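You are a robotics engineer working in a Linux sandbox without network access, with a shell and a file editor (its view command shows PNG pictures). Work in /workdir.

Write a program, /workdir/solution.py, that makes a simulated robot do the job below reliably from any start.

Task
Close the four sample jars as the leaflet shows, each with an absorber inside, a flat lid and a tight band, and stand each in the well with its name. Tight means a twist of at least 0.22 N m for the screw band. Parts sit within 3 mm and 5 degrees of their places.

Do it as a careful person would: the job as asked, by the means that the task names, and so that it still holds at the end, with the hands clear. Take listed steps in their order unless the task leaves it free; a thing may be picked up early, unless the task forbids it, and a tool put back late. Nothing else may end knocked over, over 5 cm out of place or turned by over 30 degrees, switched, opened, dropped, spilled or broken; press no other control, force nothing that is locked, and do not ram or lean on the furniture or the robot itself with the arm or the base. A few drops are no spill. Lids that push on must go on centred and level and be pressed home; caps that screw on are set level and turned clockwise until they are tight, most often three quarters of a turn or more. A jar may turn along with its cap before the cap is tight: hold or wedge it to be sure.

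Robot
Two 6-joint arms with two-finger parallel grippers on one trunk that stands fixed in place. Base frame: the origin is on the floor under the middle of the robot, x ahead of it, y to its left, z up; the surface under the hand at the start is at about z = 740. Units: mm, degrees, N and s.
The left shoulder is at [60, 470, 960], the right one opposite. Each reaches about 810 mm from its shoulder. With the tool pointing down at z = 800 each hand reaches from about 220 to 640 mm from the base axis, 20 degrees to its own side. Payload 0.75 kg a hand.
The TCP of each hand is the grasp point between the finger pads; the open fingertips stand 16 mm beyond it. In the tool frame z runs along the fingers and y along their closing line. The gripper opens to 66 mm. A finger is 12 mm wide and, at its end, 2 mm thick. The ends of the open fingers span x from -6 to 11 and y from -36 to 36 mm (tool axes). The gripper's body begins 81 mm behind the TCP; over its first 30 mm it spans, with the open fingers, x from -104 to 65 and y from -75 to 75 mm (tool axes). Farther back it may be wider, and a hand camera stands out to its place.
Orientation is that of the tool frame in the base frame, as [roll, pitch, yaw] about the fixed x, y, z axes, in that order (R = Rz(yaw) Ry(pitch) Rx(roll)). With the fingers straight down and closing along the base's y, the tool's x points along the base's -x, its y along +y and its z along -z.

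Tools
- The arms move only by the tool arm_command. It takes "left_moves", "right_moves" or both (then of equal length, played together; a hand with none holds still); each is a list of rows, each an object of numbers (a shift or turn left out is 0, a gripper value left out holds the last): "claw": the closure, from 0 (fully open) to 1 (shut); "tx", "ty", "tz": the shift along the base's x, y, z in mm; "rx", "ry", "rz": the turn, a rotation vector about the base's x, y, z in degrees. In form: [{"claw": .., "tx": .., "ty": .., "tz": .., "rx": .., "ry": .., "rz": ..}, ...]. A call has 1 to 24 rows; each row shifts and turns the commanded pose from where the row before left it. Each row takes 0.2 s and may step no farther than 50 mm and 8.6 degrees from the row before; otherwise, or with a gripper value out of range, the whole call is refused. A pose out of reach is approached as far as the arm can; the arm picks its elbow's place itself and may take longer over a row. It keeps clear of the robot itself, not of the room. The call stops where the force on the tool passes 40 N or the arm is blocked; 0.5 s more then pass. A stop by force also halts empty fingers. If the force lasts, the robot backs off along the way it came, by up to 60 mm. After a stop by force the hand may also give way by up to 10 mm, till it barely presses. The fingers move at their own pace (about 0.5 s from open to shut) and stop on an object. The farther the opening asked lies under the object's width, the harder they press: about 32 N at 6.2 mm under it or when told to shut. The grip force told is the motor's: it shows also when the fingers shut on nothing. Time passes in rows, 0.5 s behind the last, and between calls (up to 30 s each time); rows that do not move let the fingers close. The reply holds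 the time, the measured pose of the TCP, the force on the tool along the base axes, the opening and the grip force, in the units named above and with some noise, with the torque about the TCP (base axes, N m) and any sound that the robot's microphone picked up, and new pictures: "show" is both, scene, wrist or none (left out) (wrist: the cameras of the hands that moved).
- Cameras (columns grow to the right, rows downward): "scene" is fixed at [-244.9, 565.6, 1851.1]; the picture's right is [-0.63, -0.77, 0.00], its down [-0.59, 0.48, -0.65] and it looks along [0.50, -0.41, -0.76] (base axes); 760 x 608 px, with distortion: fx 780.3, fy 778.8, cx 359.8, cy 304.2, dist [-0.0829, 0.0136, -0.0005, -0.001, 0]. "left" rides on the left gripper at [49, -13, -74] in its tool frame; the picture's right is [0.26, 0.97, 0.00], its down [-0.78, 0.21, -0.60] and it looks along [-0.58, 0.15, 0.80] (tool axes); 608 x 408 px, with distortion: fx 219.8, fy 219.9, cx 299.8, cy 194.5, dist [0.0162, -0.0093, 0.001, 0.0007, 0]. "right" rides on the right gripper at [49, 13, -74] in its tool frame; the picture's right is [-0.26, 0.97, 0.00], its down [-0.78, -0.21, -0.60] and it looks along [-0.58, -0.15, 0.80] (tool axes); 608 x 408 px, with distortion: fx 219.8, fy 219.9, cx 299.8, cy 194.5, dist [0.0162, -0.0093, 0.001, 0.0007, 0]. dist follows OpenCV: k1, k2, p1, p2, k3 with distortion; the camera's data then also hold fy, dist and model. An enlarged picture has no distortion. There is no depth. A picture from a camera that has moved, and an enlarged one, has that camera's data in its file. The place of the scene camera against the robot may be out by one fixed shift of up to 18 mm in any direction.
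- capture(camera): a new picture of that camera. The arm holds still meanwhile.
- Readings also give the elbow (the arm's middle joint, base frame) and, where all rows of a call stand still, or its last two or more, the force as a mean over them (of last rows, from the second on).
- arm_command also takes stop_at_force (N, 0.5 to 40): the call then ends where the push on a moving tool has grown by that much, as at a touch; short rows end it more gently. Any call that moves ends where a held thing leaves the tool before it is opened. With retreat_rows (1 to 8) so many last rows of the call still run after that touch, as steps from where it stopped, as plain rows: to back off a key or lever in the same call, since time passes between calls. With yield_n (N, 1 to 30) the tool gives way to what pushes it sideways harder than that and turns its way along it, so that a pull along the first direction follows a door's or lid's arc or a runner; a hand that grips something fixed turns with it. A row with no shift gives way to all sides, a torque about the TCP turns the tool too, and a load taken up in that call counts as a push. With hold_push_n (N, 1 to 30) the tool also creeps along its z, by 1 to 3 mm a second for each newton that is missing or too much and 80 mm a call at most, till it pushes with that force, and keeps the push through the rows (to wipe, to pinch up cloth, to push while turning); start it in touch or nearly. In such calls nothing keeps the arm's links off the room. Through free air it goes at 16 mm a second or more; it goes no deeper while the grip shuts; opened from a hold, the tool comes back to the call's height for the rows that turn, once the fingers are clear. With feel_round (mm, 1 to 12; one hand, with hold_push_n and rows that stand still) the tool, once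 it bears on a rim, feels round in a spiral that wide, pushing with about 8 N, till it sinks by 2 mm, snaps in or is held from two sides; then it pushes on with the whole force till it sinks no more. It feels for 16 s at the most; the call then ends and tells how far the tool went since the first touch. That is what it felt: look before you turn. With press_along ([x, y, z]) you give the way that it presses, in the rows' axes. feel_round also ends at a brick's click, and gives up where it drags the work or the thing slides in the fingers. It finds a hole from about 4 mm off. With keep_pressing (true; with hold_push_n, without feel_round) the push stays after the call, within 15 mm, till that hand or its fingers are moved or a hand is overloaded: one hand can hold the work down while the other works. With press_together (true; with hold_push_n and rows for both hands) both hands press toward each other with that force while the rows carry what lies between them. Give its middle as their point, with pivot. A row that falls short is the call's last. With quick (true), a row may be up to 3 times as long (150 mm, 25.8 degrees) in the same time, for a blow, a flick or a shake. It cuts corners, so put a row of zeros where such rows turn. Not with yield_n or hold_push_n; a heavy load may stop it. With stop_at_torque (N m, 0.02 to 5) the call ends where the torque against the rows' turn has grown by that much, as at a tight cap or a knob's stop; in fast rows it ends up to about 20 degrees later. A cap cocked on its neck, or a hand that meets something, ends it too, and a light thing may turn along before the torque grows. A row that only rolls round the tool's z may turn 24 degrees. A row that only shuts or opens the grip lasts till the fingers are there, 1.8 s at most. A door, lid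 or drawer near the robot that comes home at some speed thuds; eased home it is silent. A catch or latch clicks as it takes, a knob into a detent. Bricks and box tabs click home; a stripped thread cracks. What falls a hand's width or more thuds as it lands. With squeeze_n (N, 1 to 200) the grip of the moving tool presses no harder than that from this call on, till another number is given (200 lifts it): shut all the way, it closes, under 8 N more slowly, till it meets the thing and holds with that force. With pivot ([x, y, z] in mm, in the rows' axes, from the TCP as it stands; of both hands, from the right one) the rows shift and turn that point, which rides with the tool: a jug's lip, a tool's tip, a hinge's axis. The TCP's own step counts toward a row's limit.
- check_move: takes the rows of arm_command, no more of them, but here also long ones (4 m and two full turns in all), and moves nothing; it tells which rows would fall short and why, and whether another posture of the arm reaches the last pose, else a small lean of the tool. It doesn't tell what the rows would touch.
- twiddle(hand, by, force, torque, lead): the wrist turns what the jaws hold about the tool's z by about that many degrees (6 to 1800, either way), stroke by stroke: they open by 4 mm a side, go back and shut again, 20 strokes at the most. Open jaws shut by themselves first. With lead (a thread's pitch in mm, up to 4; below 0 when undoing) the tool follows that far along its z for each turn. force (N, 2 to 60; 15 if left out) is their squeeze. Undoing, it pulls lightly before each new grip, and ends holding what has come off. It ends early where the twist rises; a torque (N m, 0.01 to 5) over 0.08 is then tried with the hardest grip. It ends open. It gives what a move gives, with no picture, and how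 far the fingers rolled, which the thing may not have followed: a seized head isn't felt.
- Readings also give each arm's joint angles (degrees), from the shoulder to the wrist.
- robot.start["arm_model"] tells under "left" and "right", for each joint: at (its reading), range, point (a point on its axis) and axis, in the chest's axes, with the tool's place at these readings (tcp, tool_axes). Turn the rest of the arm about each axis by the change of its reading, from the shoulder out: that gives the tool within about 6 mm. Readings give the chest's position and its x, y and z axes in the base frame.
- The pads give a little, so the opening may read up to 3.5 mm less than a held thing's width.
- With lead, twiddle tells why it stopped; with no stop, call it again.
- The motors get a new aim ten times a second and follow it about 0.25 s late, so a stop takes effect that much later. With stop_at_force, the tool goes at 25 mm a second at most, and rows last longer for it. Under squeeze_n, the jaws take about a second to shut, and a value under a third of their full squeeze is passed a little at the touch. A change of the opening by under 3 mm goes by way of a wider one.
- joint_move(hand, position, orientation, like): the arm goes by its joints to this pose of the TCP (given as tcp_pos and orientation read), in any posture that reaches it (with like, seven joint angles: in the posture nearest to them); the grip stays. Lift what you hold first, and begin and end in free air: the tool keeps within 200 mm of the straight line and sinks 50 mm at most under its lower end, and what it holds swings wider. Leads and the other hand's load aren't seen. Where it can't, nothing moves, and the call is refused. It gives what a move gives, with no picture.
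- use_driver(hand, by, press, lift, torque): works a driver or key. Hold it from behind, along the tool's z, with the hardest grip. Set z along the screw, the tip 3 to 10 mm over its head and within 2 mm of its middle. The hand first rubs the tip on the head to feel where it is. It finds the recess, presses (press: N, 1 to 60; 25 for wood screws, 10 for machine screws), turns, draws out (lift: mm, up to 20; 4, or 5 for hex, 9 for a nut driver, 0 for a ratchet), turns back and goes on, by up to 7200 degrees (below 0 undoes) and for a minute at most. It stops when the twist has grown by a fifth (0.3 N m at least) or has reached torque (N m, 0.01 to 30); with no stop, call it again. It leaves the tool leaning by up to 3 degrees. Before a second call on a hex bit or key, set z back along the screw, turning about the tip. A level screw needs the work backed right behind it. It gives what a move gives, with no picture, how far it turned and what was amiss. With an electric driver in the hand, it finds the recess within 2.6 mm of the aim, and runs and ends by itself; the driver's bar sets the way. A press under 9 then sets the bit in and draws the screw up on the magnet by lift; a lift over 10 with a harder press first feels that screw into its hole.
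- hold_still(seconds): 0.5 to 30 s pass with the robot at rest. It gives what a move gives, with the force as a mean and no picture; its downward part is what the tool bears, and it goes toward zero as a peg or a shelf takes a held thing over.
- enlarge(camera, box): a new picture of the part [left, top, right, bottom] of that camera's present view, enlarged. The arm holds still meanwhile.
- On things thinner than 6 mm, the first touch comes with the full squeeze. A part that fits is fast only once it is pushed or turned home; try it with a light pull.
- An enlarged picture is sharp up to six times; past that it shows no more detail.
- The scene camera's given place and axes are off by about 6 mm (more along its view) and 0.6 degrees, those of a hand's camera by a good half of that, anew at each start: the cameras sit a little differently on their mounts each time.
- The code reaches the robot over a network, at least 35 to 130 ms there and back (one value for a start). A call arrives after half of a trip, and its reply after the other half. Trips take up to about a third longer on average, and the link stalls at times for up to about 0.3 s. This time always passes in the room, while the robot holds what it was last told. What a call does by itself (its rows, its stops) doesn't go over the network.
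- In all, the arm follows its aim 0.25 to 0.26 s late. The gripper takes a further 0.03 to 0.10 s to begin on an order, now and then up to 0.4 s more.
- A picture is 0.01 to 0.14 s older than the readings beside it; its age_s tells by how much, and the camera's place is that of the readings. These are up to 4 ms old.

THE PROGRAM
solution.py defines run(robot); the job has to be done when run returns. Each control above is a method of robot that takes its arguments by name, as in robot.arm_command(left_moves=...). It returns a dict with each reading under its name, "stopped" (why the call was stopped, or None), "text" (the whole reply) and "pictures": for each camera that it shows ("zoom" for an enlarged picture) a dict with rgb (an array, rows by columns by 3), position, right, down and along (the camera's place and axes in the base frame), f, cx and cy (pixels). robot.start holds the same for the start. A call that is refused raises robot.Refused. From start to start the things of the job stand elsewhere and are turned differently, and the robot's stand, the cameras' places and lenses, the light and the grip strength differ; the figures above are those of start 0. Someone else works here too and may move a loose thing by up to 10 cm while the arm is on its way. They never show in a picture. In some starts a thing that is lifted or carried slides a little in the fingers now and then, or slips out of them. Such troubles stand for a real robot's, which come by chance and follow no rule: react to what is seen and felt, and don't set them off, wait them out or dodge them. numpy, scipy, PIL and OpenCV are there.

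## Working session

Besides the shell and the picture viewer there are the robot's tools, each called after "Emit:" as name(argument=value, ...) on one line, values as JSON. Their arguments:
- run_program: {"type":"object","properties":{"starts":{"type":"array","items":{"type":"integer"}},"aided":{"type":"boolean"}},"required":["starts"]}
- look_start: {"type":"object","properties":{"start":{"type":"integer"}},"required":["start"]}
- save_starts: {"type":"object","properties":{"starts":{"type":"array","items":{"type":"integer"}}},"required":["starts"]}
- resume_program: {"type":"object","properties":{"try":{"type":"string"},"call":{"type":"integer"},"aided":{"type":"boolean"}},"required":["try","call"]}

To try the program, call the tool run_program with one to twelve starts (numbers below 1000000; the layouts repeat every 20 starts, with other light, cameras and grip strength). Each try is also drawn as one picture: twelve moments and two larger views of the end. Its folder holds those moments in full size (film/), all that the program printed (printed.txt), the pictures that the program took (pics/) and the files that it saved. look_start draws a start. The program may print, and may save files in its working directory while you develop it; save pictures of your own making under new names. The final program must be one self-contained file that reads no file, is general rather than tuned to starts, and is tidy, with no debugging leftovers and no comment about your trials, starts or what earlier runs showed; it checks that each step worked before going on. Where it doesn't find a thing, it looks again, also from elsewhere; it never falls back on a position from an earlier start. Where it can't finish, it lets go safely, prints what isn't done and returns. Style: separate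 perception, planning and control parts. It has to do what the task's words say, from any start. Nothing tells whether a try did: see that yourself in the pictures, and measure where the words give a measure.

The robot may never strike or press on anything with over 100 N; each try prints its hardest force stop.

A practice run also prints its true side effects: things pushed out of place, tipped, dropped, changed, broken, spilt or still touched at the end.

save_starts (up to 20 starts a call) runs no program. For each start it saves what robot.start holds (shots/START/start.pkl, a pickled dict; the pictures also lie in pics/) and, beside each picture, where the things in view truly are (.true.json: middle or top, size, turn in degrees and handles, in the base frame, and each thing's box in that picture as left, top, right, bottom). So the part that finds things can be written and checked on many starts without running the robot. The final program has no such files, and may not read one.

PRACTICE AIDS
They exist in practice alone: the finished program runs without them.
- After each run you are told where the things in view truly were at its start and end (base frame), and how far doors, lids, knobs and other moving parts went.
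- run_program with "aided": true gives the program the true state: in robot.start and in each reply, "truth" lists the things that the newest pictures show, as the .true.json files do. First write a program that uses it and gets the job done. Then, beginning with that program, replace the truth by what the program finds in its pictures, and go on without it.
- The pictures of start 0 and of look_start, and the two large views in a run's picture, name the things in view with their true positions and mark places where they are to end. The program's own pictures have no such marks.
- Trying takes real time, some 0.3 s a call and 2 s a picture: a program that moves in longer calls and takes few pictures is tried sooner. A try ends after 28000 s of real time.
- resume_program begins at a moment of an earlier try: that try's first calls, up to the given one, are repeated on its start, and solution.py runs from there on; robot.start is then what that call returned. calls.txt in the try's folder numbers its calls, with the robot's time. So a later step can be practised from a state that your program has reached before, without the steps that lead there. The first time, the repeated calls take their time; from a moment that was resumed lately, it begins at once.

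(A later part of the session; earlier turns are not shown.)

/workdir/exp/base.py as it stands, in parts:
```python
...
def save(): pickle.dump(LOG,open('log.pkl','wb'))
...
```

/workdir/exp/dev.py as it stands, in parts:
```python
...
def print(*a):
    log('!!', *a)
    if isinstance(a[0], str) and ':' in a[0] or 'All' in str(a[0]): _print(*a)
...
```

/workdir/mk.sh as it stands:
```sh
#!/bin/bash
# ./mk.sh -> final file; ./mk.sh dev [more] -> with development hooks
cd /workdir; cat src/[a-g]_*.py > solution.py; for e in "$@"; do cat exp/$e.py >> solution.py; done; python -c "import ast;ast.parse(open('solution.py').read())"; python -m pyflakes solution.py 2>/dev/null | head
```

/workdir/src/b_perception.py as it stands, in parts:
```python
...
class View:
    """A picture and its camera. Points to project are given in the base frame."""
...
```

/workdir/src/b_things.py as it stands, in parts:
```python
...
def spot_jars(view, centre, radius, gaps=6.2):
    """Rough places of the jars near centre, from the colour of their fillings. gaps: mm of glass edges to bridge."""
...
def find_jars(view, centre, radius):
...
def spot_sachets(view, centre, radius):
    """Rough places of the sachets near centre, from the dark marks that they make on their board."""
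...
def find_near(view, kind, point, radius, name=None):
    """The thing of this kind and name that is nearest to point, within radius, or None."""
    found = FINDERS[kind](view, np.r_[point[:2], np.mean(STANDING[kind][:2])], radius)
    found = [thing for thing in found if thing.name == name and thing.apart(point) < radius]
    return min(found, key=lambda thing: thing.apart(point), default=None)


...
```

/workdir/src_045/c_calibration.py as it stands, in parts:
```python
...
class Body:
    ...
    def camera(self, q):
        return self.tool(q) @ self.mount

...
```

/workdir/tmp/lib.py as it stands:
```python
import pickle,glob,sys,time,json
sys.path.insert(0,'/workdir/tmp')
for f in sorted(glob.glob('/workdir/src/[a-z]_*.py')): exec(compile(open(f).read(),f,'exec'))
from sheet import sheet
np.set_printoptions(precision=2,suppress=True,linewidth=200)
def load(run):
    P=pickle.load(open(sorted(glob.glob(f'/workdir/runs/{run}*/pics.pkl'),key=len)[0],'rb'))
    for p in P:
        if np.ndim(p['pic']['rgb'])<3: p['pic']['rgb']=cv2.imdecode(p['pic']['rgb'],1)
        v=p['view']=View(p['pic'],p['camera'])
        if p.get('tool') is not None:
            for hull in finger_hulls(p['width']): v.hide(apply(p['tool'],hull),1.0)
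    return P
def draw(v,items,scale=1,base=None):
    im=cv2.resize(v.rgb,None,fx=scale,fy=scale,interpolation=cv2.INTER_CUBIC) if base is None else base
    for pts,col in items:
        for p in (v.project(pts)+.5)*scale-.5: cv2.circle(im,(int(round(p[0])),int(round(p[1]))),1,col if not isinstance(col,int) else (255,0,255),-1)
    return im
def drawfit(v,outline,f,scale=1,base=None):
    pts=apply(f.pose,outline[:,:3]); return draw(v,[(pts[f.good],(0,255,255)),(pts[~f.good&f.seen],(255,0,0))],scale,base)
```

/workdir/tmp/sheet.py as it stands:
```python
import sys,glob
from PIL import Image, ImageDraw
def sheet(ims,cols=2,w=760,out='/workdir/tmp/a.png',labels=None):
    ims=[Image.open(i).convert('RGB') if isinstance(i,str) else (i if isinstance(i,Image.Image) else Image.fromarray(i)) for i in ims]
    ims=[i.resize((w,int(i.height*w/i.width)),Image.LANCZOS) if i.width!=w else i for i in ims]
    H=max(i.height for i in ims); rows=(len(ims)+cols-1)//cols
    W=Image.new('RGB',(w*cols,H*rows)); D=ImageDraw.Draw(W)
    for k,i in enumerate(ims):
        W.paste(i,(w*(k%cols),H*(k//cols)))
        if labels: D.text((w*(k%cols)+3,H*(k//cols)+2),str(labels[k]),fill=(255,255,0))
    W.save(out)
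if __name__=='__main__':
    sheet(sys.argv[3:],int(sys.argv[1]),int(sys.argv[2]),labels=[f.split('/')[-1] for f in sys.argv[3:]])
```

```bash
cd /workdir/tmp && cat > tbright.py <<'E'
from lib import *
import collections
for run in ('040_start126','041_start142'):
    P=load(run)
    L=[p for p in P if p['hand']=='left']
    print(run,collections.Counter(str(p['tag']) for p in L).most_common(12))
    def bright(p,g):
        pic=dict(p['pic']); pic['rgb']=np.clip(pic['rgb'].astype(float)*g,0,255).astype(np.uint8)
        v=View(pic,p['camera']); v.free=p['view'].free; return v
    S=[p for p in L if 'survey' in str(p['tag'])][:5]
    for g in (1.0,1.1,1.2):
        sach=[];jars=[];b=[]
        for p in S:
            v=bright(p,g); x,y=v.camera[:2,3]+(40,0); b.append((v.rgb.min(2)>248).mean())
            sach+=[tuple(np.round(s.position[:2]).astype(int).tolist()) for s in spot_sachets(v,np.array([x,y,760.]),300)]
            jars+=[j.name for j in spot_jars(v,np.array([x,y,781.]),300)]
        print(g,f'burnt {100*np.mean(b):.0f}%',sorted(sach),collections.Counter(jars))
        out=[]
        for p in L:
            t=str(p['tag'])
            if 'inspect' in t and p['target'] is not None:
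                v=bright(p,g)
                if 'sachet' in t: out.append('S%d'%bool(find_near(v,'sachet',p['target'],30)))
                elif 'stand_jar' in t or 'clear' in t: out.append('J'+','.join('%.2f'%j.quality for j in find_jars(v,np.r_[p['target'][:2],781.],30)))
        print('   ',out)
    del P,L,S
E
timeout 200 python tbright.py
```

```text
040_start126 [('tighten', 20), ('square_lid/cover/topmost/examine/look_in', 8), ('square_lid/cover/topmost/examine/glance', 8), ('calibrate', 7), ('fetch_holder/look_at_holder', 7), ('survey', 5), ('look_at_holder', 4), ('stand_jar/choose/inspect', 4), ('stand_jar/pick', 4), ('stand_jar/bring_over/check_hold', 4), ('stand_jar/insert/check_hold', 4), ('stand_jar/insert/glance', 4)]
1.0 burnt 8% [(551, -121), (560, 474), (562, 474), (573, 421), (575, 420), (586, 368), (588, 365), (589, 367), (599, 315), (601, 311), (602, 312)] Counter({'beet': 3, 'tomato': 2, 'pumpkin': 2})
    ['J0.98', 'J0.88', 'J0.93', 'J0.96', 'S1', 'S1', 'S1', 'S1']
1.1 burnt 13% [(551, -121), (560, 474), (562, 474), (573, 421), (575, 420), (586, 368), (588, 365), (589, 367), (599, 315), (601, 311), (602, 312)] Counter({'beet': 3, 'tomato': 2, 'pumpkin': 2})
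    ['J0.98', 'J0.88', 'J0.93', 'J0.96', 'S1', 'S1', 'S1', 'S1']
1.2 burnt 18% [(551, -120), (560, 474), (562, 474), (573, 421), (575, 420), (586, 368), (588, 365), (589, 367), (598, 315), (602, 310), (602, 312)] Counter({'beet': 3, 'tomato': 2, 'pumpkin': 2})
    ['J0.98', 'J0.88', 'J0.93', 'J0.96', 'S1', 'S1', 'S1', 'S1']
041_start142 [('tighten', 12), ('add_band/cover/choose/survey', 10), ('square_lid/cover/topmost/examine/look_in', 8), ('square_lid/cover/topmost/examine/glance', 8), ('calibrate', 7), ('tighten/cover/topmost/examine/look_in', 7), ('tighten/cover/topmost/examine/glance', 7), ('return_holder/look_at_holder', 7), ('survey', 5), ('look_at_holder', 4), ('stand_jar/choose/inspect', 4), ('stand_jar/pick', 4)]
1.0 burnt 5% [(346, 341), (506, 370), (583, 441), (584, 277), (584, 332), (584, 387), (585, 273), (585, 329), (585, 375), (585, 386), (586, 329), (586, 440), (587, 273)] Counter({'spinach': 4, 'pumpkin': 3, 'beet': 2, 'tomato': 1})
    ['J0.93', 'J0.93', 'J0.88', 'J0.96', 'J0.95', 'S1', 'S1', 'S1', 'S1']
1.1 burnt 11% [(345, 338), (506, 370), (583, 441), (584, 332), (584, 387), (585, 273), (585, 277), (585, 329), (585, 375), (585, 386), (586, 329), (586, 440), (587, 273)] Counter({'spinach': 4, 'pumpkin': 3, 'beet': 2, 'tomato': 1})
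    ['J0.93', 'J0.93', 'J0.89', 'J0.96', 'J0.94', 'S1', 'S1', 'S1', 'S1']
1.2 burnt 15% [(345, 336), (507, 370), (559, 388), (583, 441), (584, 332), (584, 387), (585, 273), (585, 277), (585, 329), (585, 386), (586, 329), (586, 440), (587, 272)] Counter({'spinach': 4, 'pumpkin': 3, 'beet': 2, 'tomato': 1})
    ['J0.93', 'J0.93', 'J0.89', 'J0.96', 'J0.93', 'S1', 'S1', 'S1', 'S1']
```

```bash
cd /workdir && ./mk.sh && awk 'length>120' solution.py | wc -l; python -m pyflakes solution.py 2>/dev/null | head; python -c "import solution; print('ok')"; diff runs/045_start218/solution.py solution.py
```

```text
0
ok
223a224,227
>     def burnt(self, points):
>         """Which points lie where the picture is all but pure white."""
>         return self.sample(self.log, self.project(points)[None])[0, :, :2].min(-1) > np.log(258)
> 
510c514,515
<         fit = fit_outline(view, thing_outline(thing, view, sunk), thing.pose, reach, spread, guess.pose)
---
>         outline = thing_outline(thing, view, sunk)
>         fit = fit_outline(view, outline, thing.pose, reach, spread, guess.pose)
512c517,520
<     thing.quality = fit.count / max(fit.seen.sum(), 0.6 * len(fit.seen))
---
>     expected = fit.seen.sum()
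>     if thing.kind == "lid" and thing.position[2] < HOLDER_Z + 10:  # white on a white board, its edge may be burnt out
>         expected -= 0.7 * (view.burnt(apply(fit.pose, outline[:, :3])) & fit.seen & ~fit.good).sum()
>     thing.quality = fit.count / max(expected, 0.6 * len(fit.seen))
657c665
< def find_lids(view, centre, radius, heights=STANDING["lid"]):
---
> def find_lids(view, centre, radius, heights=STANDING["lid"], least=0.7):
660,661c668,669
<     found = [fit_lying(view, Thing("lid", pose(point)), heights) for point in peaks(score, points, 0.25, 6)]
<     return [lid for lid in found if lid.quality > 0.7 and looks_right(view, lid)]
---
>     found = [fit_lying(view, Thing("lid", pose(point)), heights) for point in peaks(score, points, 0.25, 8)]
>     return [lid for lid in found if lid.quality > least and looks_right(view, lid)]
1690,1691c1698,1699
<     def take_in(self, view, radius=300.0):
<         """Note all loose things that a wide picture shows."""
---
>     def take_in(self, view, radius=300.0, faint=False):
>         """Note all loose things that a wide picture shows. faint: also lids of which only a short arc shows."""
1695c1703
<         found += find_lids(view, np.array([x, y, 768.3]), radius, STANDING["lid"][:1])
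---
>         found += find_lids(view, np.array([x, y, 768.3]), radius, STANDING["lid"][:1], 0.35 if faint else 0.7)
1705c1713
<     def survey(self, hands=HANDS, shift=(0, 0)):
---
>     def survey(self, hands=HANDS, shift=(0, 0), faint=False):
1717c1725
<             self.take_in(view)
---
>             self.take_in(view, faint=faint)
1833c1841
<                 scout.survey(*search)
---
>                 scout.survey(*search, faint=kind == "lid")
2069c2077,2078
<         if not scout.sits_well(name, scout.examine(arm, name, [under]), under, 6.5):
---
>         sides = ((0, 45, -45), (-50,), (50,))  # the load hides a part of the rim, which can feign a tilt
>         if not any(scout.sits_well(name, scout.examine(arm, name, [under], turns), under, 6.5) for turns in sides):
```

Emit:
run_program(starts=[218,202,204,206,208,210,213,215,219,223,237,238])

```text
start 218: the program ran to its end; ended at 2382 s after 1354 calls; force stops 0; side effects: none; picture: runs/046_start218/film.png
truly, at the start (base frame, mm): jar holder middle [496.0, 18.0, 753.0], turned 8.0 degrees; tomato jar middle [485.0, 498.0, 769.0], turned 47.0 degrees; small absorber sachet middle [493.0, 421.0, 760.0], turned -77.0 degrees; flat lid middle [432.0, -203.0, 766.0], turned -100.0 degrees; spinach jar middle [314.0, 148.0, 777.0], turned -130.0 degrees; small absorber sachet middle [506.0, 367.0, 760.0], turned -77.0 degrees; flat lid middle [519.0, -218.0, 766.0], turned -100.0 degrees; pumpkin jar middle [334.0, -10.0, 769.0], turned -99.0 degrees; small absorber sachet middle [518.0, 312.0, 760.0], turned -77.0 degrees; flat lid middle [504.0, -306.0, 766.0], turned -100.0 degrees; beet jar middle [395.0, 361.0, 784.0], turned -52.0 degrees; small absorber sachet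 middle [530.0, 258.0, 760.0], turned -77.0 degrees; flat lid middle [488.0, -394.0, 766.0], turned -100.0 degrees; screw band middle [345.0, -157.0, 762.0], turned 34.0 degrees; screw band middle [299.0, -268.0, 762.0], turned 153.0 degrees; screw band middle [289.0, -382.0, 762.0], turned 171.0 degrees
truly, at the end (base frame, mm): jar holder middle [498.0, 26.0, 753.0], turned 7.0 degrees; tomato jar middle [446.0, 72.0, 779.0], turned -33.0 degrees; flat lid middle [548.0, -2.0, 807.0], turned -147.0 degrees; spinach jar middle [536.0, 85.0, 779.0], turned -123.0 degrees; flat lid middle [457.0, -15.0, 807.0], turned -103.0 degrees; pumpkin jar middle [456.0, -14.0, 779.0], turned -132.0 degrees; flat lid middle [536.0, 85.0, 807.0], turned -170.0 degrees; beet jar middle [548.0, -2.0, 779.0], turned -129.0 degrees; flat lid middle [446.0, 73.0, 807.0], turned -124.0 degrees; screw band middle [548.0, -2.0, 805.0], turned -64.0 degrees; screw band middle [536.0, 85.0, 805.0], turned 31.0 degrees; screw band middle [446.0, 72.0, 805.0], turned 97.0 degrees; screw band middle [456.0, -14.0, 805.0], turned 161.0 degrees; jar board middle [414.0, 318.0, 747.0], turned -77.0 degrees; lid board middle [416.0, -290.0, 752.0], turned -100.0 degrees
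All four jars are closed and stand in their wells.

start 202: the program ran to its end; ended at 1933 s after 1154 calls; force stops 0; side effects: none; picture: runs/046_start202/film.png
truly, at the start (base frame, mm): jar holder middle [473.0, 66.0, 753.0], turned 92.0 degrees; tomato jar middle [461.0, 210.0, 776.0], turned -142.0 degrees; small absorber sachet middle [586.0, 439.0, 760.0], turned -90.0 degrees; flat lid middle [492.0, -154.0, 766.0], turned -88.0 degrees; spinach jar middle [524.0, 375.0, 784.0], turned -136.0 degrees; small absorber sachet middle [586.0, 383.0, 760.0], turned -90.0 degrees; flat lid middle [581.0, -151.0, 766.0], turned -88.0 degrees; pumpkin jar middle [666.0, 388.0, 769.0], turned 124.0 degrees; small absorber sachet middle [586.0, 327.0, 760.0], turned -90.0 degrees; flat lid middle [583.0, -240.0, 766.0], turned -88.0 degrees; beet jar middle [316.0, 362.0, 769.0], turned -5.0 degrees; small absorber sachet middle [586.0, 271.0, 760.0], turned -90.0 degrees; flat lid middle [586.0, -329.0, 766.0], turned -88.0 degrees; screw band middle [395.0, -115.0, 762.0], turned -108.0 degrees; screw band middle [454.0, -378.0, 762.0], turned -94.0 degrees; screw band middle [308.0, -263.0, 747.0], turned 6.0 degrees
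truly, at the end (base frame, mm): jar holder middle [460.0, 61.0, 753.0], turned 91.0 degrees; tomato jar middle [408.0, 14.0, 779.0], turned -130.0 degrees; flat lid middle [409.0, 15.0, 807.0], turned -81.0 degrees; spinach jar middle [406.0, 106.0, 779.0], turned 158.0 degrees; flat lid middle [495.0, 108.0, 807.0], turned -60.0 degrees; pumpkin jar middle [496.0, 16.0, 779.0], turned 62.0 degrees; flat lid middle [407.0, 106.0, 807.0], turned -65.0 degrees; beet jar middle [494.0, 107.0, 779.0], turned -64.0 degrees; flat lid middle [496.0, 16.0, 807.0], turned -76.0 degrees; screw band middle [406.0, 106.0, 805.0], turned -73.0 degrees; screw band middle [494.0, 107.0, 805.0], turned 4.0 degrees; screw band middle [408.0, 14.0, 805.0], turned -9.0 degrees; screw band middle [496.0, 16.0, 805.0], turned -95.0 degrees; jar board middle [486.0, 355.0, 747.0], turned -90.0 degrees; lid board middle [494.0, -243.0, 752.0], turned -88.0 degrees
All four jars are closed and stand in their wells.

start 204: the program ran to its end; ended at 2238 s after 1318 calls; force stops 0; side effects: none; picture: runs/046_start204/film.png
truly, at the start (base frame, mm): jar holder middle [548.0, 75.0, 753.0], turned -86.0 degrees; tomato jar middle [452.0, 342.0, 784.0], turned -174.0 degrees; small absorber sachet middle [613.0, 415.0, 760.0], turned -104.0 degrees; flat lid middle [434.0, -117.0, 766.0], turned -83.0 degrees; spinach jar middle [491.0, 511.0, 776.0], turned 76.0 degrees; small absorber sachet middle [599.0, 361.0, 760.0], turned -104.0 degrees; flat lid middle [523.0, -107.0, 766.0], turned -83.0 degrees; pumpkin jar middle [453.0, 218.0, 776.0], turned -90.0 degrees; small absorber sachet middle [585.0, 307.0, 760.0], turned -104.0 degrees; flat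 lid middle [533.0, -195.0, 766.0], turned -83.0 degrees; beet jar middle [345.0, 254.0, 778.0], turned -21.0 degrees; small absorber sachet middle [572.0, 252.0, 760.0], turned -104.0 degrees; flat lid middle [544.0, -283.0, 766.0], turned -83.0 degrees; screw band middle [666.0, -288.0, 747.0], turned 157.0 degrees; screw band middle [384.0, 59.0, 747.0], turned -109.0 degrees; screw band middle [442.0, -286.0, 762.0], turned 157.0 degrees
truly, at the end (base frame, mm): jar holder middle [534.0, 67.0, 753.0], turned -85.0 degrees; tomato jar middle [581.0, 118.0, 779.0], turned 108.0 degrees; flat lid middle [501.0, 19.0, 807.0], turned -97.0 degrees; spinach jar middle [588.0, 26.0, 779.0], turned -98.0 degrees; flat lid middle [581.0, 118.0, 807.0], turned -147.0 degrees; pumpkin jar middle [493.0, 110.0, 779.0], turned -76.0 degrees; flat lid middle [494.0, 110.0, 807.0], turned -48.0 degrees; beet jar middle [501.0, 19.0, 779.0], turned -1.0 degrees; flat lid middle [589.0, 26.0, 807.0], turned -80.0 degrees; screw band middle [493.0, 110.0, 805.0], turned 156.0 degrees; screw band middle [581.0, 118.0, 805.0], turned -118.0 degrees; screw band middle [501.0, 19.0, 805.0], turned 159.0 degrees; screw band middle [588.0, 26.0, 805.0], turned -141.0 degrees; jar board middle [495.0, 358.0, 747.0], turned -104.0 degrees; lid board middle [445.0, -206.0, 752.0], turned -83.0 degrees
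Setback: the left arm stopped: stopped in row 6 (left hand): the held thing left the tool; the commanded pose is now the measured one.
All four jars are closed and stand in their wells.

start 206: the program ran to its end; ended at 2063 s after 1122 calls; force stops 0; side effects: none; picture: runs/046_start206/film.png
truly, at the start (base frame, mm): jar holder middle [491.0, 45.0, 753.0], turned -8.0 degrees; tomato jar middle [336.0, 231.0, 769.0], turned 115.0 degrees; small absorber sachet middle [556.0, 475.0, 760.0], turned -77.0 degrees; flat lid middle [470.0, -132.0, 766.0], turned -90.0 degrees; spinach jar middle [476.0, 226.0, 777.0], turned 23.0 degrees; small absorber sachet middle [569.0, 421.0, 760.0], turned -77.0 degrees; flat lid middle [559.0, -132.0, 766.0], turned -90.0 degrees; pumpkin jar middle [486.0, 487.0, 784.0], turned 17.0 degrees; small absorber sachet middle [582.0, 366.0, 760.0], turned -77.0 degrees; flat lid middle [559.0, -221.0, 766.0], turned -90.0 degrees; beet jar middle [352.0, 336.0, 784.0], turned 89.0 degrees; small absorber sachet middle [595.0, 312.0, 760.0], turned -77.0 degrees; flat lid middle [559.0, -310.0, 766.0], turned -90.0 degrees; screw band middle [398.0, -392.0, 747.0], turned 164.0 degrees; screw band middle [574.0, -407.0, 747.0], turned -150.0 degrees; screw band middle [476.0, -243.0, 762.0], turned -104.0 degrees
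truly, at the end (base frame, mm): jar holder middle [476.0, 37.0, 753.0], turned -9.0 degrees; tomato jar middle [438.0, 95.0, 779.0], turned 116.0 degrees; small absorber sachet middle [556.0, 475.0, 760.0], turned -77.0 degrees; flat lid middle [470.0, -132.0, 766.0], turned -90.0 degrees; spinach jar middle [529.0, 81.0, 779.0], turned 56.0 degrees; small absorber sachet middle [569.0, 421.0, 760.0], turned -77.0 degrees; flat lid middle [559.0, -132.0, 766.0], turned -90.0 degrees; pumpkin jar middle [424.0, 9.0, 779.0], turned -47.0 degrees; small absorber sachet middle [582.0, 366.0, 760.0], turned -77.0 degrees; flat lid middle [559.0, -221.0, 766.0], turned -90.0 degrees; beet jar middle [515.0, -6.0, 779.0], turned 72.0 degrees; small absorber sachet middle [595.0, 312.0, 760.0], turned -77.0 degrees; flat lid middle [559.0, -310.0, 766.0], turned -90.0 degrees; screw band middle [398.0, -392.0, 747.0], turned 164.0 degrees; screw band middle [574.0, -407.0, 747.0], turned -150.0 degrees; screw band middle [476.0, -243.0, 762.0], turned -104.0 degrees
Setback: no sachet is to be had.
Setback: no sachet is to be had.
Setback: no sachet is to be had.
Setback: no sachet is to be had.
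Not done: the beet jar has no absorber; the spinach jar has no absorber; the pumpkin jar has no absorber; the tomato jar has no absorber.

start 208: the program ran to its end; ended at 2020 s after 1196 calls; force stops 0; side effects: none; picture: runs/046_start208/film.png
truly, at the start (base frame, mm): jar holder middle [543.0, 57.0, 753.0], turned -93.0 degrees; tomato jar middle [339.0, 82.0, 769.0], turned 70.0 degrees; small absorber sachet middle [615.0, 446.0, 760.0], turned -94.0 degrees; flat lid middle [448.0, -154.0, 766.0], turned -83.0 degrees; spinach jar middle [350.0, 439.0, 769.0], turned 48.0 degrees; small absorber sachet middle [611.0, 390.0, 760.0], turned -94.0 degrees; flat lid middle [536.0, -142.0, 766.0], turned -83.0 degrees; pumpkin jar middle [534.0, 477.0, 784.0], turned 126.0 degrees; small absorber sachet middle [607.0, 334.0, 760.0], turned -94.0 degrees; flat lid middle [548.0, -231.0, 766.0], turned -83.0 degrees; beet jar middle [461.0, 220.0, 769.0], turned -163.0 degrees; small absorber sachet middle [602.0, 279.0, 760.0], turned -94.0 degrees; flat lid middle [559.0, -319.0, 766.0], turned -83.0 degrees; screw band middle [663.0, -266.0, 747.0], turned -75.0 degrees; screw band middle [319.0, -20.0, 747.0], turned -179.0 degrees; screw band middle [339.0, -380.0, 757.0], turned -165.0 degrees
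truly, at the end (base frame, mm): jar holder middle [535.0, 58.0, 753.0], turned -96.0 degrees; tomato jar middle [590.0, 99.0, 779.0], turned 62.0 degrees; flat lid middle [493.0, 16.0, 807.0], turned -92.0 degrees; spinach jar middle [581.0, 7.0, 779.0], turned -12.0 degrees; flat lid middle [590.0, 99.0, 807.0], turned -135.0 degrees; pumpkin jar middle [502.0, 106.0, 779.0], turned 68.0 degrees; flat lid middle [503.0, 106.0, 807.0], turned -95.0 degrees; beet jar middle [493.0, 16.0, 779.0], turned 172.0 degrees; flat lid middle [581.0, 6.0, 807.0], turned -83.0 degrees; screw band middle [590.0, 99.0, 805.0], turned -105.0 degrees; screw band middle [502.0, 106.0, 805.0], turned 101.0 degrees; screw band middle [493.0, 16.0, 805.0], turned 35.0 degrees; screw band middle [581.0, 7.0, 805.0], turned 78.0 degrees; jar board middle [509.0, 370.0, 747.0], turned -94.0 degrees; lid board middle [459.0, -242.0, 752.0], turned -83.0 degrees
All four jars are closed and stand in their wells.

start 210: the program ran to its end; ended at 2179 s after 1287 calls; force stops 0; side effects: none; picture: runs/046_start210/film.png
truly, at the start (base frame, mm): jar holder middle [546.0, 75.0, 753.0], turned -7.0 degrees; tomato jar middle [486.0, 297.0, 784.0], turned 95.0 degrees; small absorber sachet middle [575.0, 447.0, 760.0], turned -96.0 degrees; flat lid middle [506.0, -134.0, 766.0], turned -90.0 degrees; spinach jar middle [659.0, 442.0, 769.0], turned 5.0 degrees; small absorber sachet middle [569.0, 391.0, 760.0], turned -96.0 degrees; flat lid middle [595.0, -133.0, 766.0], turned -90.0 degrees; pumpkin jar middle [324.0, 166.0, 769.0], turned -115.0 degrees; small absorber sachet middle [563.0, 336.0, 760.0], turned -96.0 degrees; flat lid middle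 [596.0, -222.0, 766.0], turned -90.0 degrees; beet jar middle [348.0, 445.0, 784.0], turned 174.0 degrees; small absorber sachet middle [557.0, 280.0, 760.0], turned -96.0 degrees; flat lid middle [597.0, -311.0, 766.0], turned -90.0 degrees; screw band middle [362.0, -300.0, 758.0], turned -79.0 degrees; screw band middle [345.0, -11.0, 747.0], turned 4.0 degrees; screw band middle [311.0, -105.0, 747.0], turned 96.0 degrees
truly, at the end (base frame, mm): jar holder middle [535.0, 58.0, 753.0], turned -9.0 degrees; tomato jar middle [496.0, 116.0, 779.0], turned 48.0 degrees; flat lid middle [484.0, 30.0, 807.0], turned -96.0 degrees; spinach jar middle [587.0, 102.0, 779.0], turned -56.0 degrees; flat lid middle [587.0, 103.0, 807.0], turned -47.0 degrees; pumpkin jar middle [483.0, 30.0, 779.0], turned -168.0 degrees; flat lid middle [496.0, 116.0, 807.0], turned -108.0 degrees; beet jar middle [574.0, 15.0, 779.0], turned 60.0 degrees; flat lid middle [574.0, 15.0, 807.0], turned -94.0 degrees; screw band middle [483.0, 30.0, 805.0], turned 117.0 degrees; screw band middle [587.0, 102.0, 805.0], turned 70.0 degrees; screw band middle [496.0, 116.0, 805.0], turned 11.0 degrees; screw band middle [574.0, 15.0, 805.0], turned -178.0 degrees; jar board middle [466.0, 375.0, 747.0], turned -96.0 degrees; lid board middle [507.0, -223.0, 752.0], turned -90.0 degrees
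All four jars are closed and stand in their wells.

start 213: the program ran to its end; ended at 2073 s after 1227 calls; force stops 0; side effects: none; picture: runs/046_start213/film.png
truly, at the start (base frame, mm): jar holder middle [548.0, 32.0, 753.0], turned -83.0 degrees; tomato jar middle [669.0, 313.0, 769.0], turned 149.0 degrees; small absorber sachet middle [565.0, 410.0, 760.0], turned -93.0 degrees; flat lid middle [490.0, -188.0, 766.0], turned -88.0 degrees; spinach jar middle [466.0, 449.0, 784.0], turned -63.0 degrees; small absorber sachet middle [562.0, 354.0, 760.0], turned -93.0 degrees; flat lid middle [579.0, -184.0, 766.0], turned -88.0 degrees; pumpkin jar middle [417.0, 321.0, 784.0], turned -53.0 degrees; small absorber sachet middle [560.0, 298.0, 760.0], turned -93.0 degrees; flat lid middle [582.0, -273.0, 766.0], turned -88.0 degrees; beet jar middle [308.0, 196.0, 776.0], turned 124.0 degrees; small absorber sachet middle [557.0, 242.0, 760.0], turned -93.0 degrees; flat lid middle [585.0, -362.0, 766.0], turned -88.0 degrees; screw band middle [393.0, -149.0, 762.0], turned -153.0 degrees; screw band middle [354.0, -47.0, 747.0], turned -21.0 degrees; screw band middle [348.0, -364.0, 757.0], turned -141.0 degrees
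truly, at the end (base frame, mm): jar holder middle [535.0, 52.0, 753.0], turned -85.0 degrees; tomato jar middle [582.0, 102.0, 779.0], turned 46.0 degrees; flat lid middle [502.0, 3.0, 807.0], turned -77.0 degrees; spinach jar middle [589.0, 10.0, 779.0], turned -129.0 degrees; flat lid middle [582.0, 102.0, 807.0], turned -57.0 degrees; pumpkin jar middle [494.0, 94.0, 779.0], turned -97.0 degrees; flat lid middle [495.0, 94.0, 807.0], turned -44.0 degrees; beet jar middle [502.0, 3.0, 779.0], turned 159.0 degrees; flat lid middle [590.0, 10.0, 807.0], turned -61.0 degrees; screw band middle [582.0, 102.0, 805.0], turned -112.0 degrees; screw band middle [494.0, 94.0, 805.0], turned 18.0 degrees; screw band middle [502.0, 3.0, 805.0], turned 142.0 degrees; screw band middle [589.0, 10.0, 805.0], turned 69.0 degrees; jar board middle [460.0, 331.0, 747.0], turned -93.0 degrees; lid board middle [493.0, -277.0, 752.0], turned -88.0 degrees
Setback: the left arm stopped: stopped in row 7 (left hand): the held thing left the tool; the commanded pose is now the measured one.
All four jars are closed and stand in their wells.

start 215: the program ran to its end; ended at 2013 s after 1173 calls; force stops 0; side effects: none; picture: runs/046_start215/film.png
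truly, at the start (base frame, mm): jar holder middle [531.0, 119.0, 753.0], turned 170.0 degrees; tomato jar middle [328.0, 130.0, 769.0], turned 142.0 degrees; small absorber sachet middle [565.0, 501.0, 760.0], turned -75.0 degrees; flat lid middle [498.0, -102.0, 766.0], turned -90.0 degrees; spinach jar middle [360.0, 279.0, 777.0], turned -49.0 degrees; small absorber sachet middle [580.0, 447.0, 760.0], turned -75.0 degrees; flat lid middle [587.0, -103.0, 766.0], turned -90.0 degrees; pumpkin jar middle [532.0, 343.0, 784.0], turned 28.0 degrees; small absorber sachet middle [594.0, 393.0, 760.0], turned -75.0 degrees; flat lid middle [586.0, -192.0, 766.0], turned -90.0 degrees; beet jar middle [641.0, 472.0, 769.0], turned -137.0 degrees; small absorber sachet middle [608.0, 339.0, 760.0], turned -75.0 degrees; flat lid middle [585.0, -281.0, 766.0], turned -90.0 degrees; screw band middle [489.0, -222.0, 762.0], turned 172.0 degrees; screw band middle [666.0, -266.0, 747.0], turned -104.0 degrees; screw band middle [386.0, -99.0, 762.0], turned 49.0 degrees
truly, at the end (base frame, mm): jar holder middle [527.0, 111.0, 753.0], turned 167.0 degrees; tomato jar middle [560.0, 49.0, 779.0], turned 69.0 degrees; flat lid middle [470.0, 69.0, 807.0], turned -89.0 degrees; spinach jar middle [471.0, 69.0, 779.0], turned -132.0 degrees; flat lid middle [580.0, 136.0, 807.0], turned -58.0 degrees; pumpkin jar middle [579.0, 135.0, 779.0], turned -28.0 degrees; flat lid middle [490.0, 156.0, 807.0], turned -73.0 degrees; beet jar middle [490.0, 155.0, 779.0], turned 136.0 degrees; flat lid middle [559.0, 50.0, 807.0], turned -99.0 degrees; screw band middle [560.0, 49.0, 805.0], turned 170.0 degrees; screw band middle [579.0, 135.0, 805.0], turned -62.0 degrees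; screw band middle [490.0, 155.0, 805.0], turned 62.0 degrees; screw band middle [471.0, 69.0, 805.0], turned -97.0 degrees; jar board middle [490.0, 394.0, 747.0], turned -75.0 degrees; lid board middle [497.0, -191.0, 752.0], turned -90.0 degrees
All four jars are closed and stand in their wells.

start 219: the program ran to its end; ended at 2092 s after 1178 calls; force stops 0; side effects: none; picture: runs/046_start219/film.png
truly, at the start (base frame, mm): jar holder middle [479.0, 77.0, 753.0], turned 178.0 degrees; tomato jar middle [685.0, 425.0, 769.0], turned 113.0 degrees; small absorber sachet middle [568.0, 436.0, 760.0], turned -87.0 degrees; flat lid middle [451.0, -102.0, 766.0], turned -93.0 degrees; spinach jar middle [480.0, 341.0, 784.0], turned 177.0 degrees; small absorber sachet middle [571.0, 380.0, 760.0], turned -87.0 degrees; flat lid middle [540.0, -107.0, 766.0], turned -93.0 degrees; pumpkin jar middle [467.0, 518.0, 769.0], turned 179.0 degrees; small absorber sachet middle [574.0, 324.0, 760.0], turned -87.0 degrees; flat lid middle [536.0, -195.0, 766.0], turned -93.0 degrees; beet jar middle [324.0, 146.0, 769.0], turned 81.0 degrees; small absorber sachet middle [577.0, 268.0, 760.0], turned -87.0 degrees; flat lid middle [532.0, -284.0, 766.0], turned -93.0 degrees; screw band middle [352.0, -154.0, 762.0], turned -20.0 degrees; screw band middle [344.0, -310.0, 762.0], turned 49.0 degrees; screw band middle [443.0, -285.0, 762.0], turned -117.0 degrees
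truly, at the end (base frame, mm): jar holder middle [471.0, 77.0, 753.0], turned 176.0 degrees; tomato jar middle [512.0, 22.0, 779.0], turned 55.0 degrees; flat lid middle [512.0, 21.0, 807.0], turned -105.0 degrees; spinach jar middle [421.0, 29.0, 779.0], turned 128.0 degrees; flat lid middle [519.0, 110.0, 807.0], turned -50.0 degrees; pumpkin jar middle [518.0, 110.0, 779.0], turned 116.0 degrees; flat lid middle [428.0, 115.0, 807.0], turned -37.0 degrees; beet jar middle [427.0, 115.0, 779.0], turned 60.0 degrees; flat lid middle [420.0, 29.0, 807.0], turned -51.0 degrees; screw band middle [518.0, 110.0, 805.0], turned 62.0 degrees; screw band middle [512.0, 22.0, 805.0], turned 134.0 degrees; screw band middle [427.0, 115.0, 805.0], turned -25.0 degrees; screw band middle [615.0, -247.0, 747.0], turned -168.0 degrees; jar board middle [473.0, 347.0, 747.0], turned -87.0 degrees; lid board middle [447.0, -191.0, 752.0], turned -93.0 degrees
Setback: no band is to be had.
Not done: the spinach jar has no band.

start 223: the program ran to its end; ended at 2211 s after 1293 calls; force stops 0; side effects: none; picture: runs/046_start223/film.png
truly, at the start (base frame, mm): jar holder middle [554.0, 82.0, 753.0], turned -13.0 degrees; tomato jar middle [341.0, 83.0, 769.0], turned 166.0 degrees; flat lid middle [492.0, -163.0, 766.0], turned -99.0 degrees; spinach jar middle [371.0, 282.0, 778.0], turned -109.0 degrees; small absorber sachet middle [622.0, 370.0, 760.0], turned -88.0 degrees; flat lid middle [580.0, -177.0, 766.0], turned -99.0 degrees; pumpkin jar middle [568.0, 250.0, 784.0], turned -116.0 degrees; small absorber sachet middle [623.0, 314.0, 760.0], turned -88.0 degrees; flat lid middle [566.0, -265.0, 766.0], turned -99.0 degrees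; beet jar middle [614.0, 529.0, 769.0], turned 12.0 degrees; small absorber sachet middle [625.0, 258.0, 760.0], turned -88.0 degrees; flat lid middle [552.0, -353.0, 766.0], turned -99.0 degrees; screw band middle [366.0, -44.0, 747.0], turned 100.0 degrees; screw band middle [379.0, -155.0, 762.0], turned -49.0 degrees; screw band middle [321.0, -348.0, 756.0], turned 85.0 degrees; screw band middle [553.0, -439.0, 747.0], turned 10.0 degrees
truly, at the end (base frame, mm): jar holder middle [540.0, 66.0, 753.0], turned -14.0 degrees; tomato jar middle [506.0, 127.0, 779.0], turned 148.0 degrees; flat lid middle [574.0, 21.0, 807.0], turned -96.0 degrees; spinach jar middle [596.0, 106.0, 779.0], turned -168.0 degrees; flat lid middle [596.0, 105.0, 807.0], turned -51.0 degrees; pumpkin jar middle [486.0, 42.0, 779.0], turned -171.0 degrees; flat lid middle [506.0, 126.0, 807.0], turned -57.0 degrees; beet jar middle [575.0, 20.0, 779.0], turned -58.0 degrees; flat lid middle [485.0, 42.0, 807.0], turned -78.0 degrees; screw band middle [596.0, 106.0, 805.0], turned 83.0 degrees; screw band middle [506.0, 127.0, 805.0], turned 1.0 degrees; screw band middle [486.0, 42.0, 805.0], turned -23.0 degrees; screw band middle [575.0, 20.0, 805.0], turned -8.0 degrees; jar board middle [523.0, 339.0, 747.0], turned -88.0 degrees; lid board middle [478.0, -251.0, 752.0], turned -99.0 degrees
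All four jars are closed and stand in their wells.

start 237: the program ran to its end; ended at 2160 s after 1277 calls; force stops 0; side effects: none; picture: runs/046_start237/film.png
truly, at the start (base frame, mm): jar holder middle [509.0, 33.0, 753.0], turned -87.0 degrees; tomato jar middle [542.0, 318.0, 784.0], turned 126.0 degrees; small absorber sachet middle [621.0, 456.0, 760.0], turned -90.0 degrees; flat lid middle [450.0, -136.0, 766.0], turned -85.0 degrees; spinach jar middle [678.0, 423.0, 777.0], turned -81.0 degrees; small absorber sachet middle [621.0, 400.0, 760.0], turned -90.0 degrees; flat lid middle [539.0, -128.0, 766.0], turned -85.0 degrees; pumpkin jar middle [468.0, 447.0, 784.0], turned 91.0 degrees; small absorber sachet middle [622.0, 344.0, 760.0], turned -90.0 degrees; flat lid middle [547.0, -216.0, 766.0], turned -85.0 degrees; beet jar middle [323.0, 129.0, 769.0], turned 12.0 degrees; small absorber sachet middle [622.0, 288.0, 760.0], turned -90.0 degrees; flat lid middle [555.0, -305.0, 766.0], turned -85.0 degrees; screw band middle [323.0, 27.0, 747.0], turned 26.0 degrees; screw band middle [329.0, -275.0, 762.0], turned -156.0 degrees; screw band middle [339.0, -94.0, 760.0], turned -51.0 degrees
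truly, at the end (base frame, mm): jar holder middle [505.0, 42.0, 753.0], turned -86.0 degrees; tomato jar middle [552.0, 92.0, 779.0], turned 88.0 degrees; flat lid middle [472.0, -5.0, 807.0], turned -83.0 degrees; spinach jar middle [559.0, 0.0, 779.0], turned -55.0 degrees; flat lid middle [553.0, 92.0, 807.0], turned -108.0 degrees; pumpkin jar middle [465.0, 85.0, 779.0], turned 27.0 degrees; flat lid middle [465.0, 85.0, 807.0], turned -91.0 degrees; beet jar middle [471.0, -6.0, 779.0], turned -23.0 degrees; flat lid middle [560.0, 0.0, 807.0], turned -59.0 degrees; screw band middle [465.0, 85.0, 805.0], turned -62.0 degrees; screw band middle [471.0, -6.0, 805.0], turned -146.0 degrees; screw band middle [552.0, 92.0, 805.0], turned -103.0 degrees; screw band middle [559.0, 0.0, 805.0], turned -37.0 degrees; jar board middle [521.0, 372.0, 747.0], turned -90.0 degrees; lid board middle [459.0, -224.0, 752.0], turned -85.0 degrees
All four jars are closed and stand in their wells.

start 238: the program ran to its end; ended at 2049 s after 1230 calls; force stops 0; side effects: none; picture: runs/046_start238/film.png
truly, at the start (base frame, mm): jar holder middle [496.0, 18.0, 753.0], turned 8.0 degrees; tomato jar middle [485.0, 498.0, 769.0], turned 47.0 degrees; small absorber sachet middle [493.0, 421.0, 760.0], turned -77.0 degrees; flat lid middle [432.0, -203.0, 766.0], turned -100.0 degrees; spinach jar middle [314.0, 148.0, 777.0], turned -130.0 degrees; small absorber sachet middle [506.0, 367.0, 760.0], turned -77.0 degrees; flat lid middle [519.0, -218.0, 766.0], turned -100.0 degrees; pumpkin jar middle [334.0, -10.0, 769.0], turned -99.0 degrees; small absorber sachet middle [518.0, 312.0, 760.0], turned -77.0 degrees; flat lid middle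 [504.0, -306.0, 766.0], turned -100.0 degrees; beet jar middle [395.0, 361.0, 784.0], turned -52.0 degrees; small absorber sachet middle [530.0, 258.0, 760.0], turned -77.0 degrees; flat lid middle [488.0, -394.0, 766.0], turned -100.0 degrees; screw band middle [345.0, -157.0, 762.0], turned 34.0 degrees; screw band middle [299.0, -268.0, 762.0], turned 153.0 degrees; screw band middle [289.0, -382.0, 762.0], turned 171.0 degrees
truly, at the end (base frame, mm): jar holder middle [497.0, 27.0, 753.0], turned 9.0 degrees; tomato jar middle [443.0, 71.0, 779.0], turned -48.0 degrees; flat lid middle [547.0, -1.0, 807.0], turned -134.0 degrees; spinach jar middle [533.0, 86.0, 779.0], turned -122.0 degrees; flat lid middle [533.0, 86.0, 807.0], turned -155.0 degrees; pumpkin jar middle [456.0, -15.0, 779.0], turned -144.0 degrees; flat lid middle [443.0, 70.0, 807.0], turned -136.0 degrees; beet jar middle [547.0, -1.0, 779.0], turned -102.0 degrees; flat lid middle [456.0, -14.0, 807.0], turned -101.0 degrees; screw band middle [533.0, 86.0, 805.0], turned -72.0 degrees; screw band middle [443.0, 71.0, 805.0], turned 67.0 degrees; screw band middle [456.0, -15.0, 805.0], turned -90.0 degrees; screw band middle [547.0, -1.0, 805.0], turned 114.0 degrees; jar board middle [414.0, 318.0, 747.0], turned -77.0 degrees; lid board middle [416.0, -290.0, 752.0], turned -100.0 degrees
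All four jars are closed and stand in their wells.
```

```bash
cd /workdir && cp -r src src_046; ls runs/046_start206/pics/*.png | sed 's/.*\///' | sort -n | awk -F_ '$1>300 && $1<560' | tr '\n' ' '; echo; echo; ls runs/046_start219/pics/*.png | sed 's/.*\///' | sort -n | awk -F_ '$1>700 && $1<1000' | tr '\n' ' '; python - <<'E'
from PIL import Image, ImageDraw
import glob,os
def sheet(run,lo,hi,out,n=24):
    fs=sorted(glob.glob(f'runs/{run}/pics/*.png'),key=lambda f:int(os.path.basename(f).split('_')[0]))
    fs=[f for f in fs if lo<=int(os.path.basename(f).split('_')[0])<=hi][:n]
    W=Image.new('RGB',(6*320,(len(fs)+5)//6*216))
    for i,f in enumerate(fs):
        im=Image.open(f).convert('RGB'); im.thumbnail((320,216)); ImageDraw.Draw(im).text((3,3),os.path.basename(f),fill=(255,0,0)); W.paste(im,(i%6*320,i//6*216))
    W.save(out)
sheet('046_start206',300,560,'tmp/m206.png',36)
sheet('046_start219',760,1000,'tmp/m219.png',48)
E
```

```text
301_zoom.png 312_zoom.png 314_zoom.png 315_left.png 341_zoom.png 342_left.png 344_left.png 346_zoom.png 348_zoom.png 350_zoom.png 352_left.png 354_zoom.png 356_zoom.png 359_zoom.png 361_left.png 363_zoom.png 365_zoom.png 367_zoom.png 369_left.png 371_zoom.png 373_zoom.png 375_zoom.png 377_left.png 380_left.png 382_left.png 384_left.png 386_left.png 388_left.png 390_zoom.png 392_zoom.png 395_zoom.png 397_left.png 399_zoom.png 401_zoom.png 403_zoom.png 405_left.png 407_zoom.png 409_zoom.png 411_zoom.png 413_left.png 416_zoom.png 418_zoom.png 420_zoom.png 422_left.png 424_left.png 426_left.png 428_left.png 430_left.png 432_left.png 435_right.png 437_right.png 440_right.png 442_right.png 445_zoom.png 447_zoom.png 449_zoom.png 452_left.png 454_zoom.png 456_zoom.png 458_zoom.png 460_left.png 462_zoom.png 464_zoom.png 466_zoom.png 468_left.png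 470_zoom.png 472_zoom.png 474_zoom.png 477_left.png 479_zoom.png 481_zoom.png 483_zoom.png 485_left.png 487_zoom.png 489_zoom.png 491_zoom.png 493_left.png 495_left.png 497_left.png 499_left.png 502_left.png 504_left.png 507_right.png 509_right.png 511_right.png 513_right.png 516_zoom.png 518_zoom.png 521_zoom.png 523_left.png 525_zoom.png 527_zoom.png 529_zoom.png 531_left.png 533_zoom.png 535_zoom.png 537_zoom.png 539_left.png 541_zoom.png 543_zoom.png 545_zoom.png 547_left.png 552_zoom.png 554_zoom.png 556_zoom.png 558_left.png 

717_zoom.png 718_left.png 721_right.png 723_zoom.png 724_right.png 726_zoom.png 732_zoom.png 754_zoom.png 755_right.png 758_zoom.png 759_zoom.png 772_zoom.png 773_right.png 775_zoom.png 776_right.png 778_zoom.png 781_zoom.png 804_zoom.png 805_right.png 809_zoom.png 810_zoom.png 823_zoom.png 824_right.png 826_zoom.png 827_right.png 829_zoom.png 832_zoom.png 866_zoom.png 867_right.png 870_zoom.png 871_zoom.png 880_zoom.png 881_right.png 883_zoom.png 884_right.png 886_zoom.png 888_right.png 890_right.png 893_right.png 895_right.png 897_zoom.png 899_right.png 901_right.png 903_right.png 905_right.png 908_left.png 910_left.png 912_left.png 914_left.png 916_left.png 920_zoom.png 922_right.png 924_right.png 926_right.png 928_right.png 931_left.png 933_left.png 935_left.png 937_left.png 939_left.png 942_zoom.png 947_left.png 949_zoom.png 950_left.png 955_zoom.png 975_zoom.png 
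```

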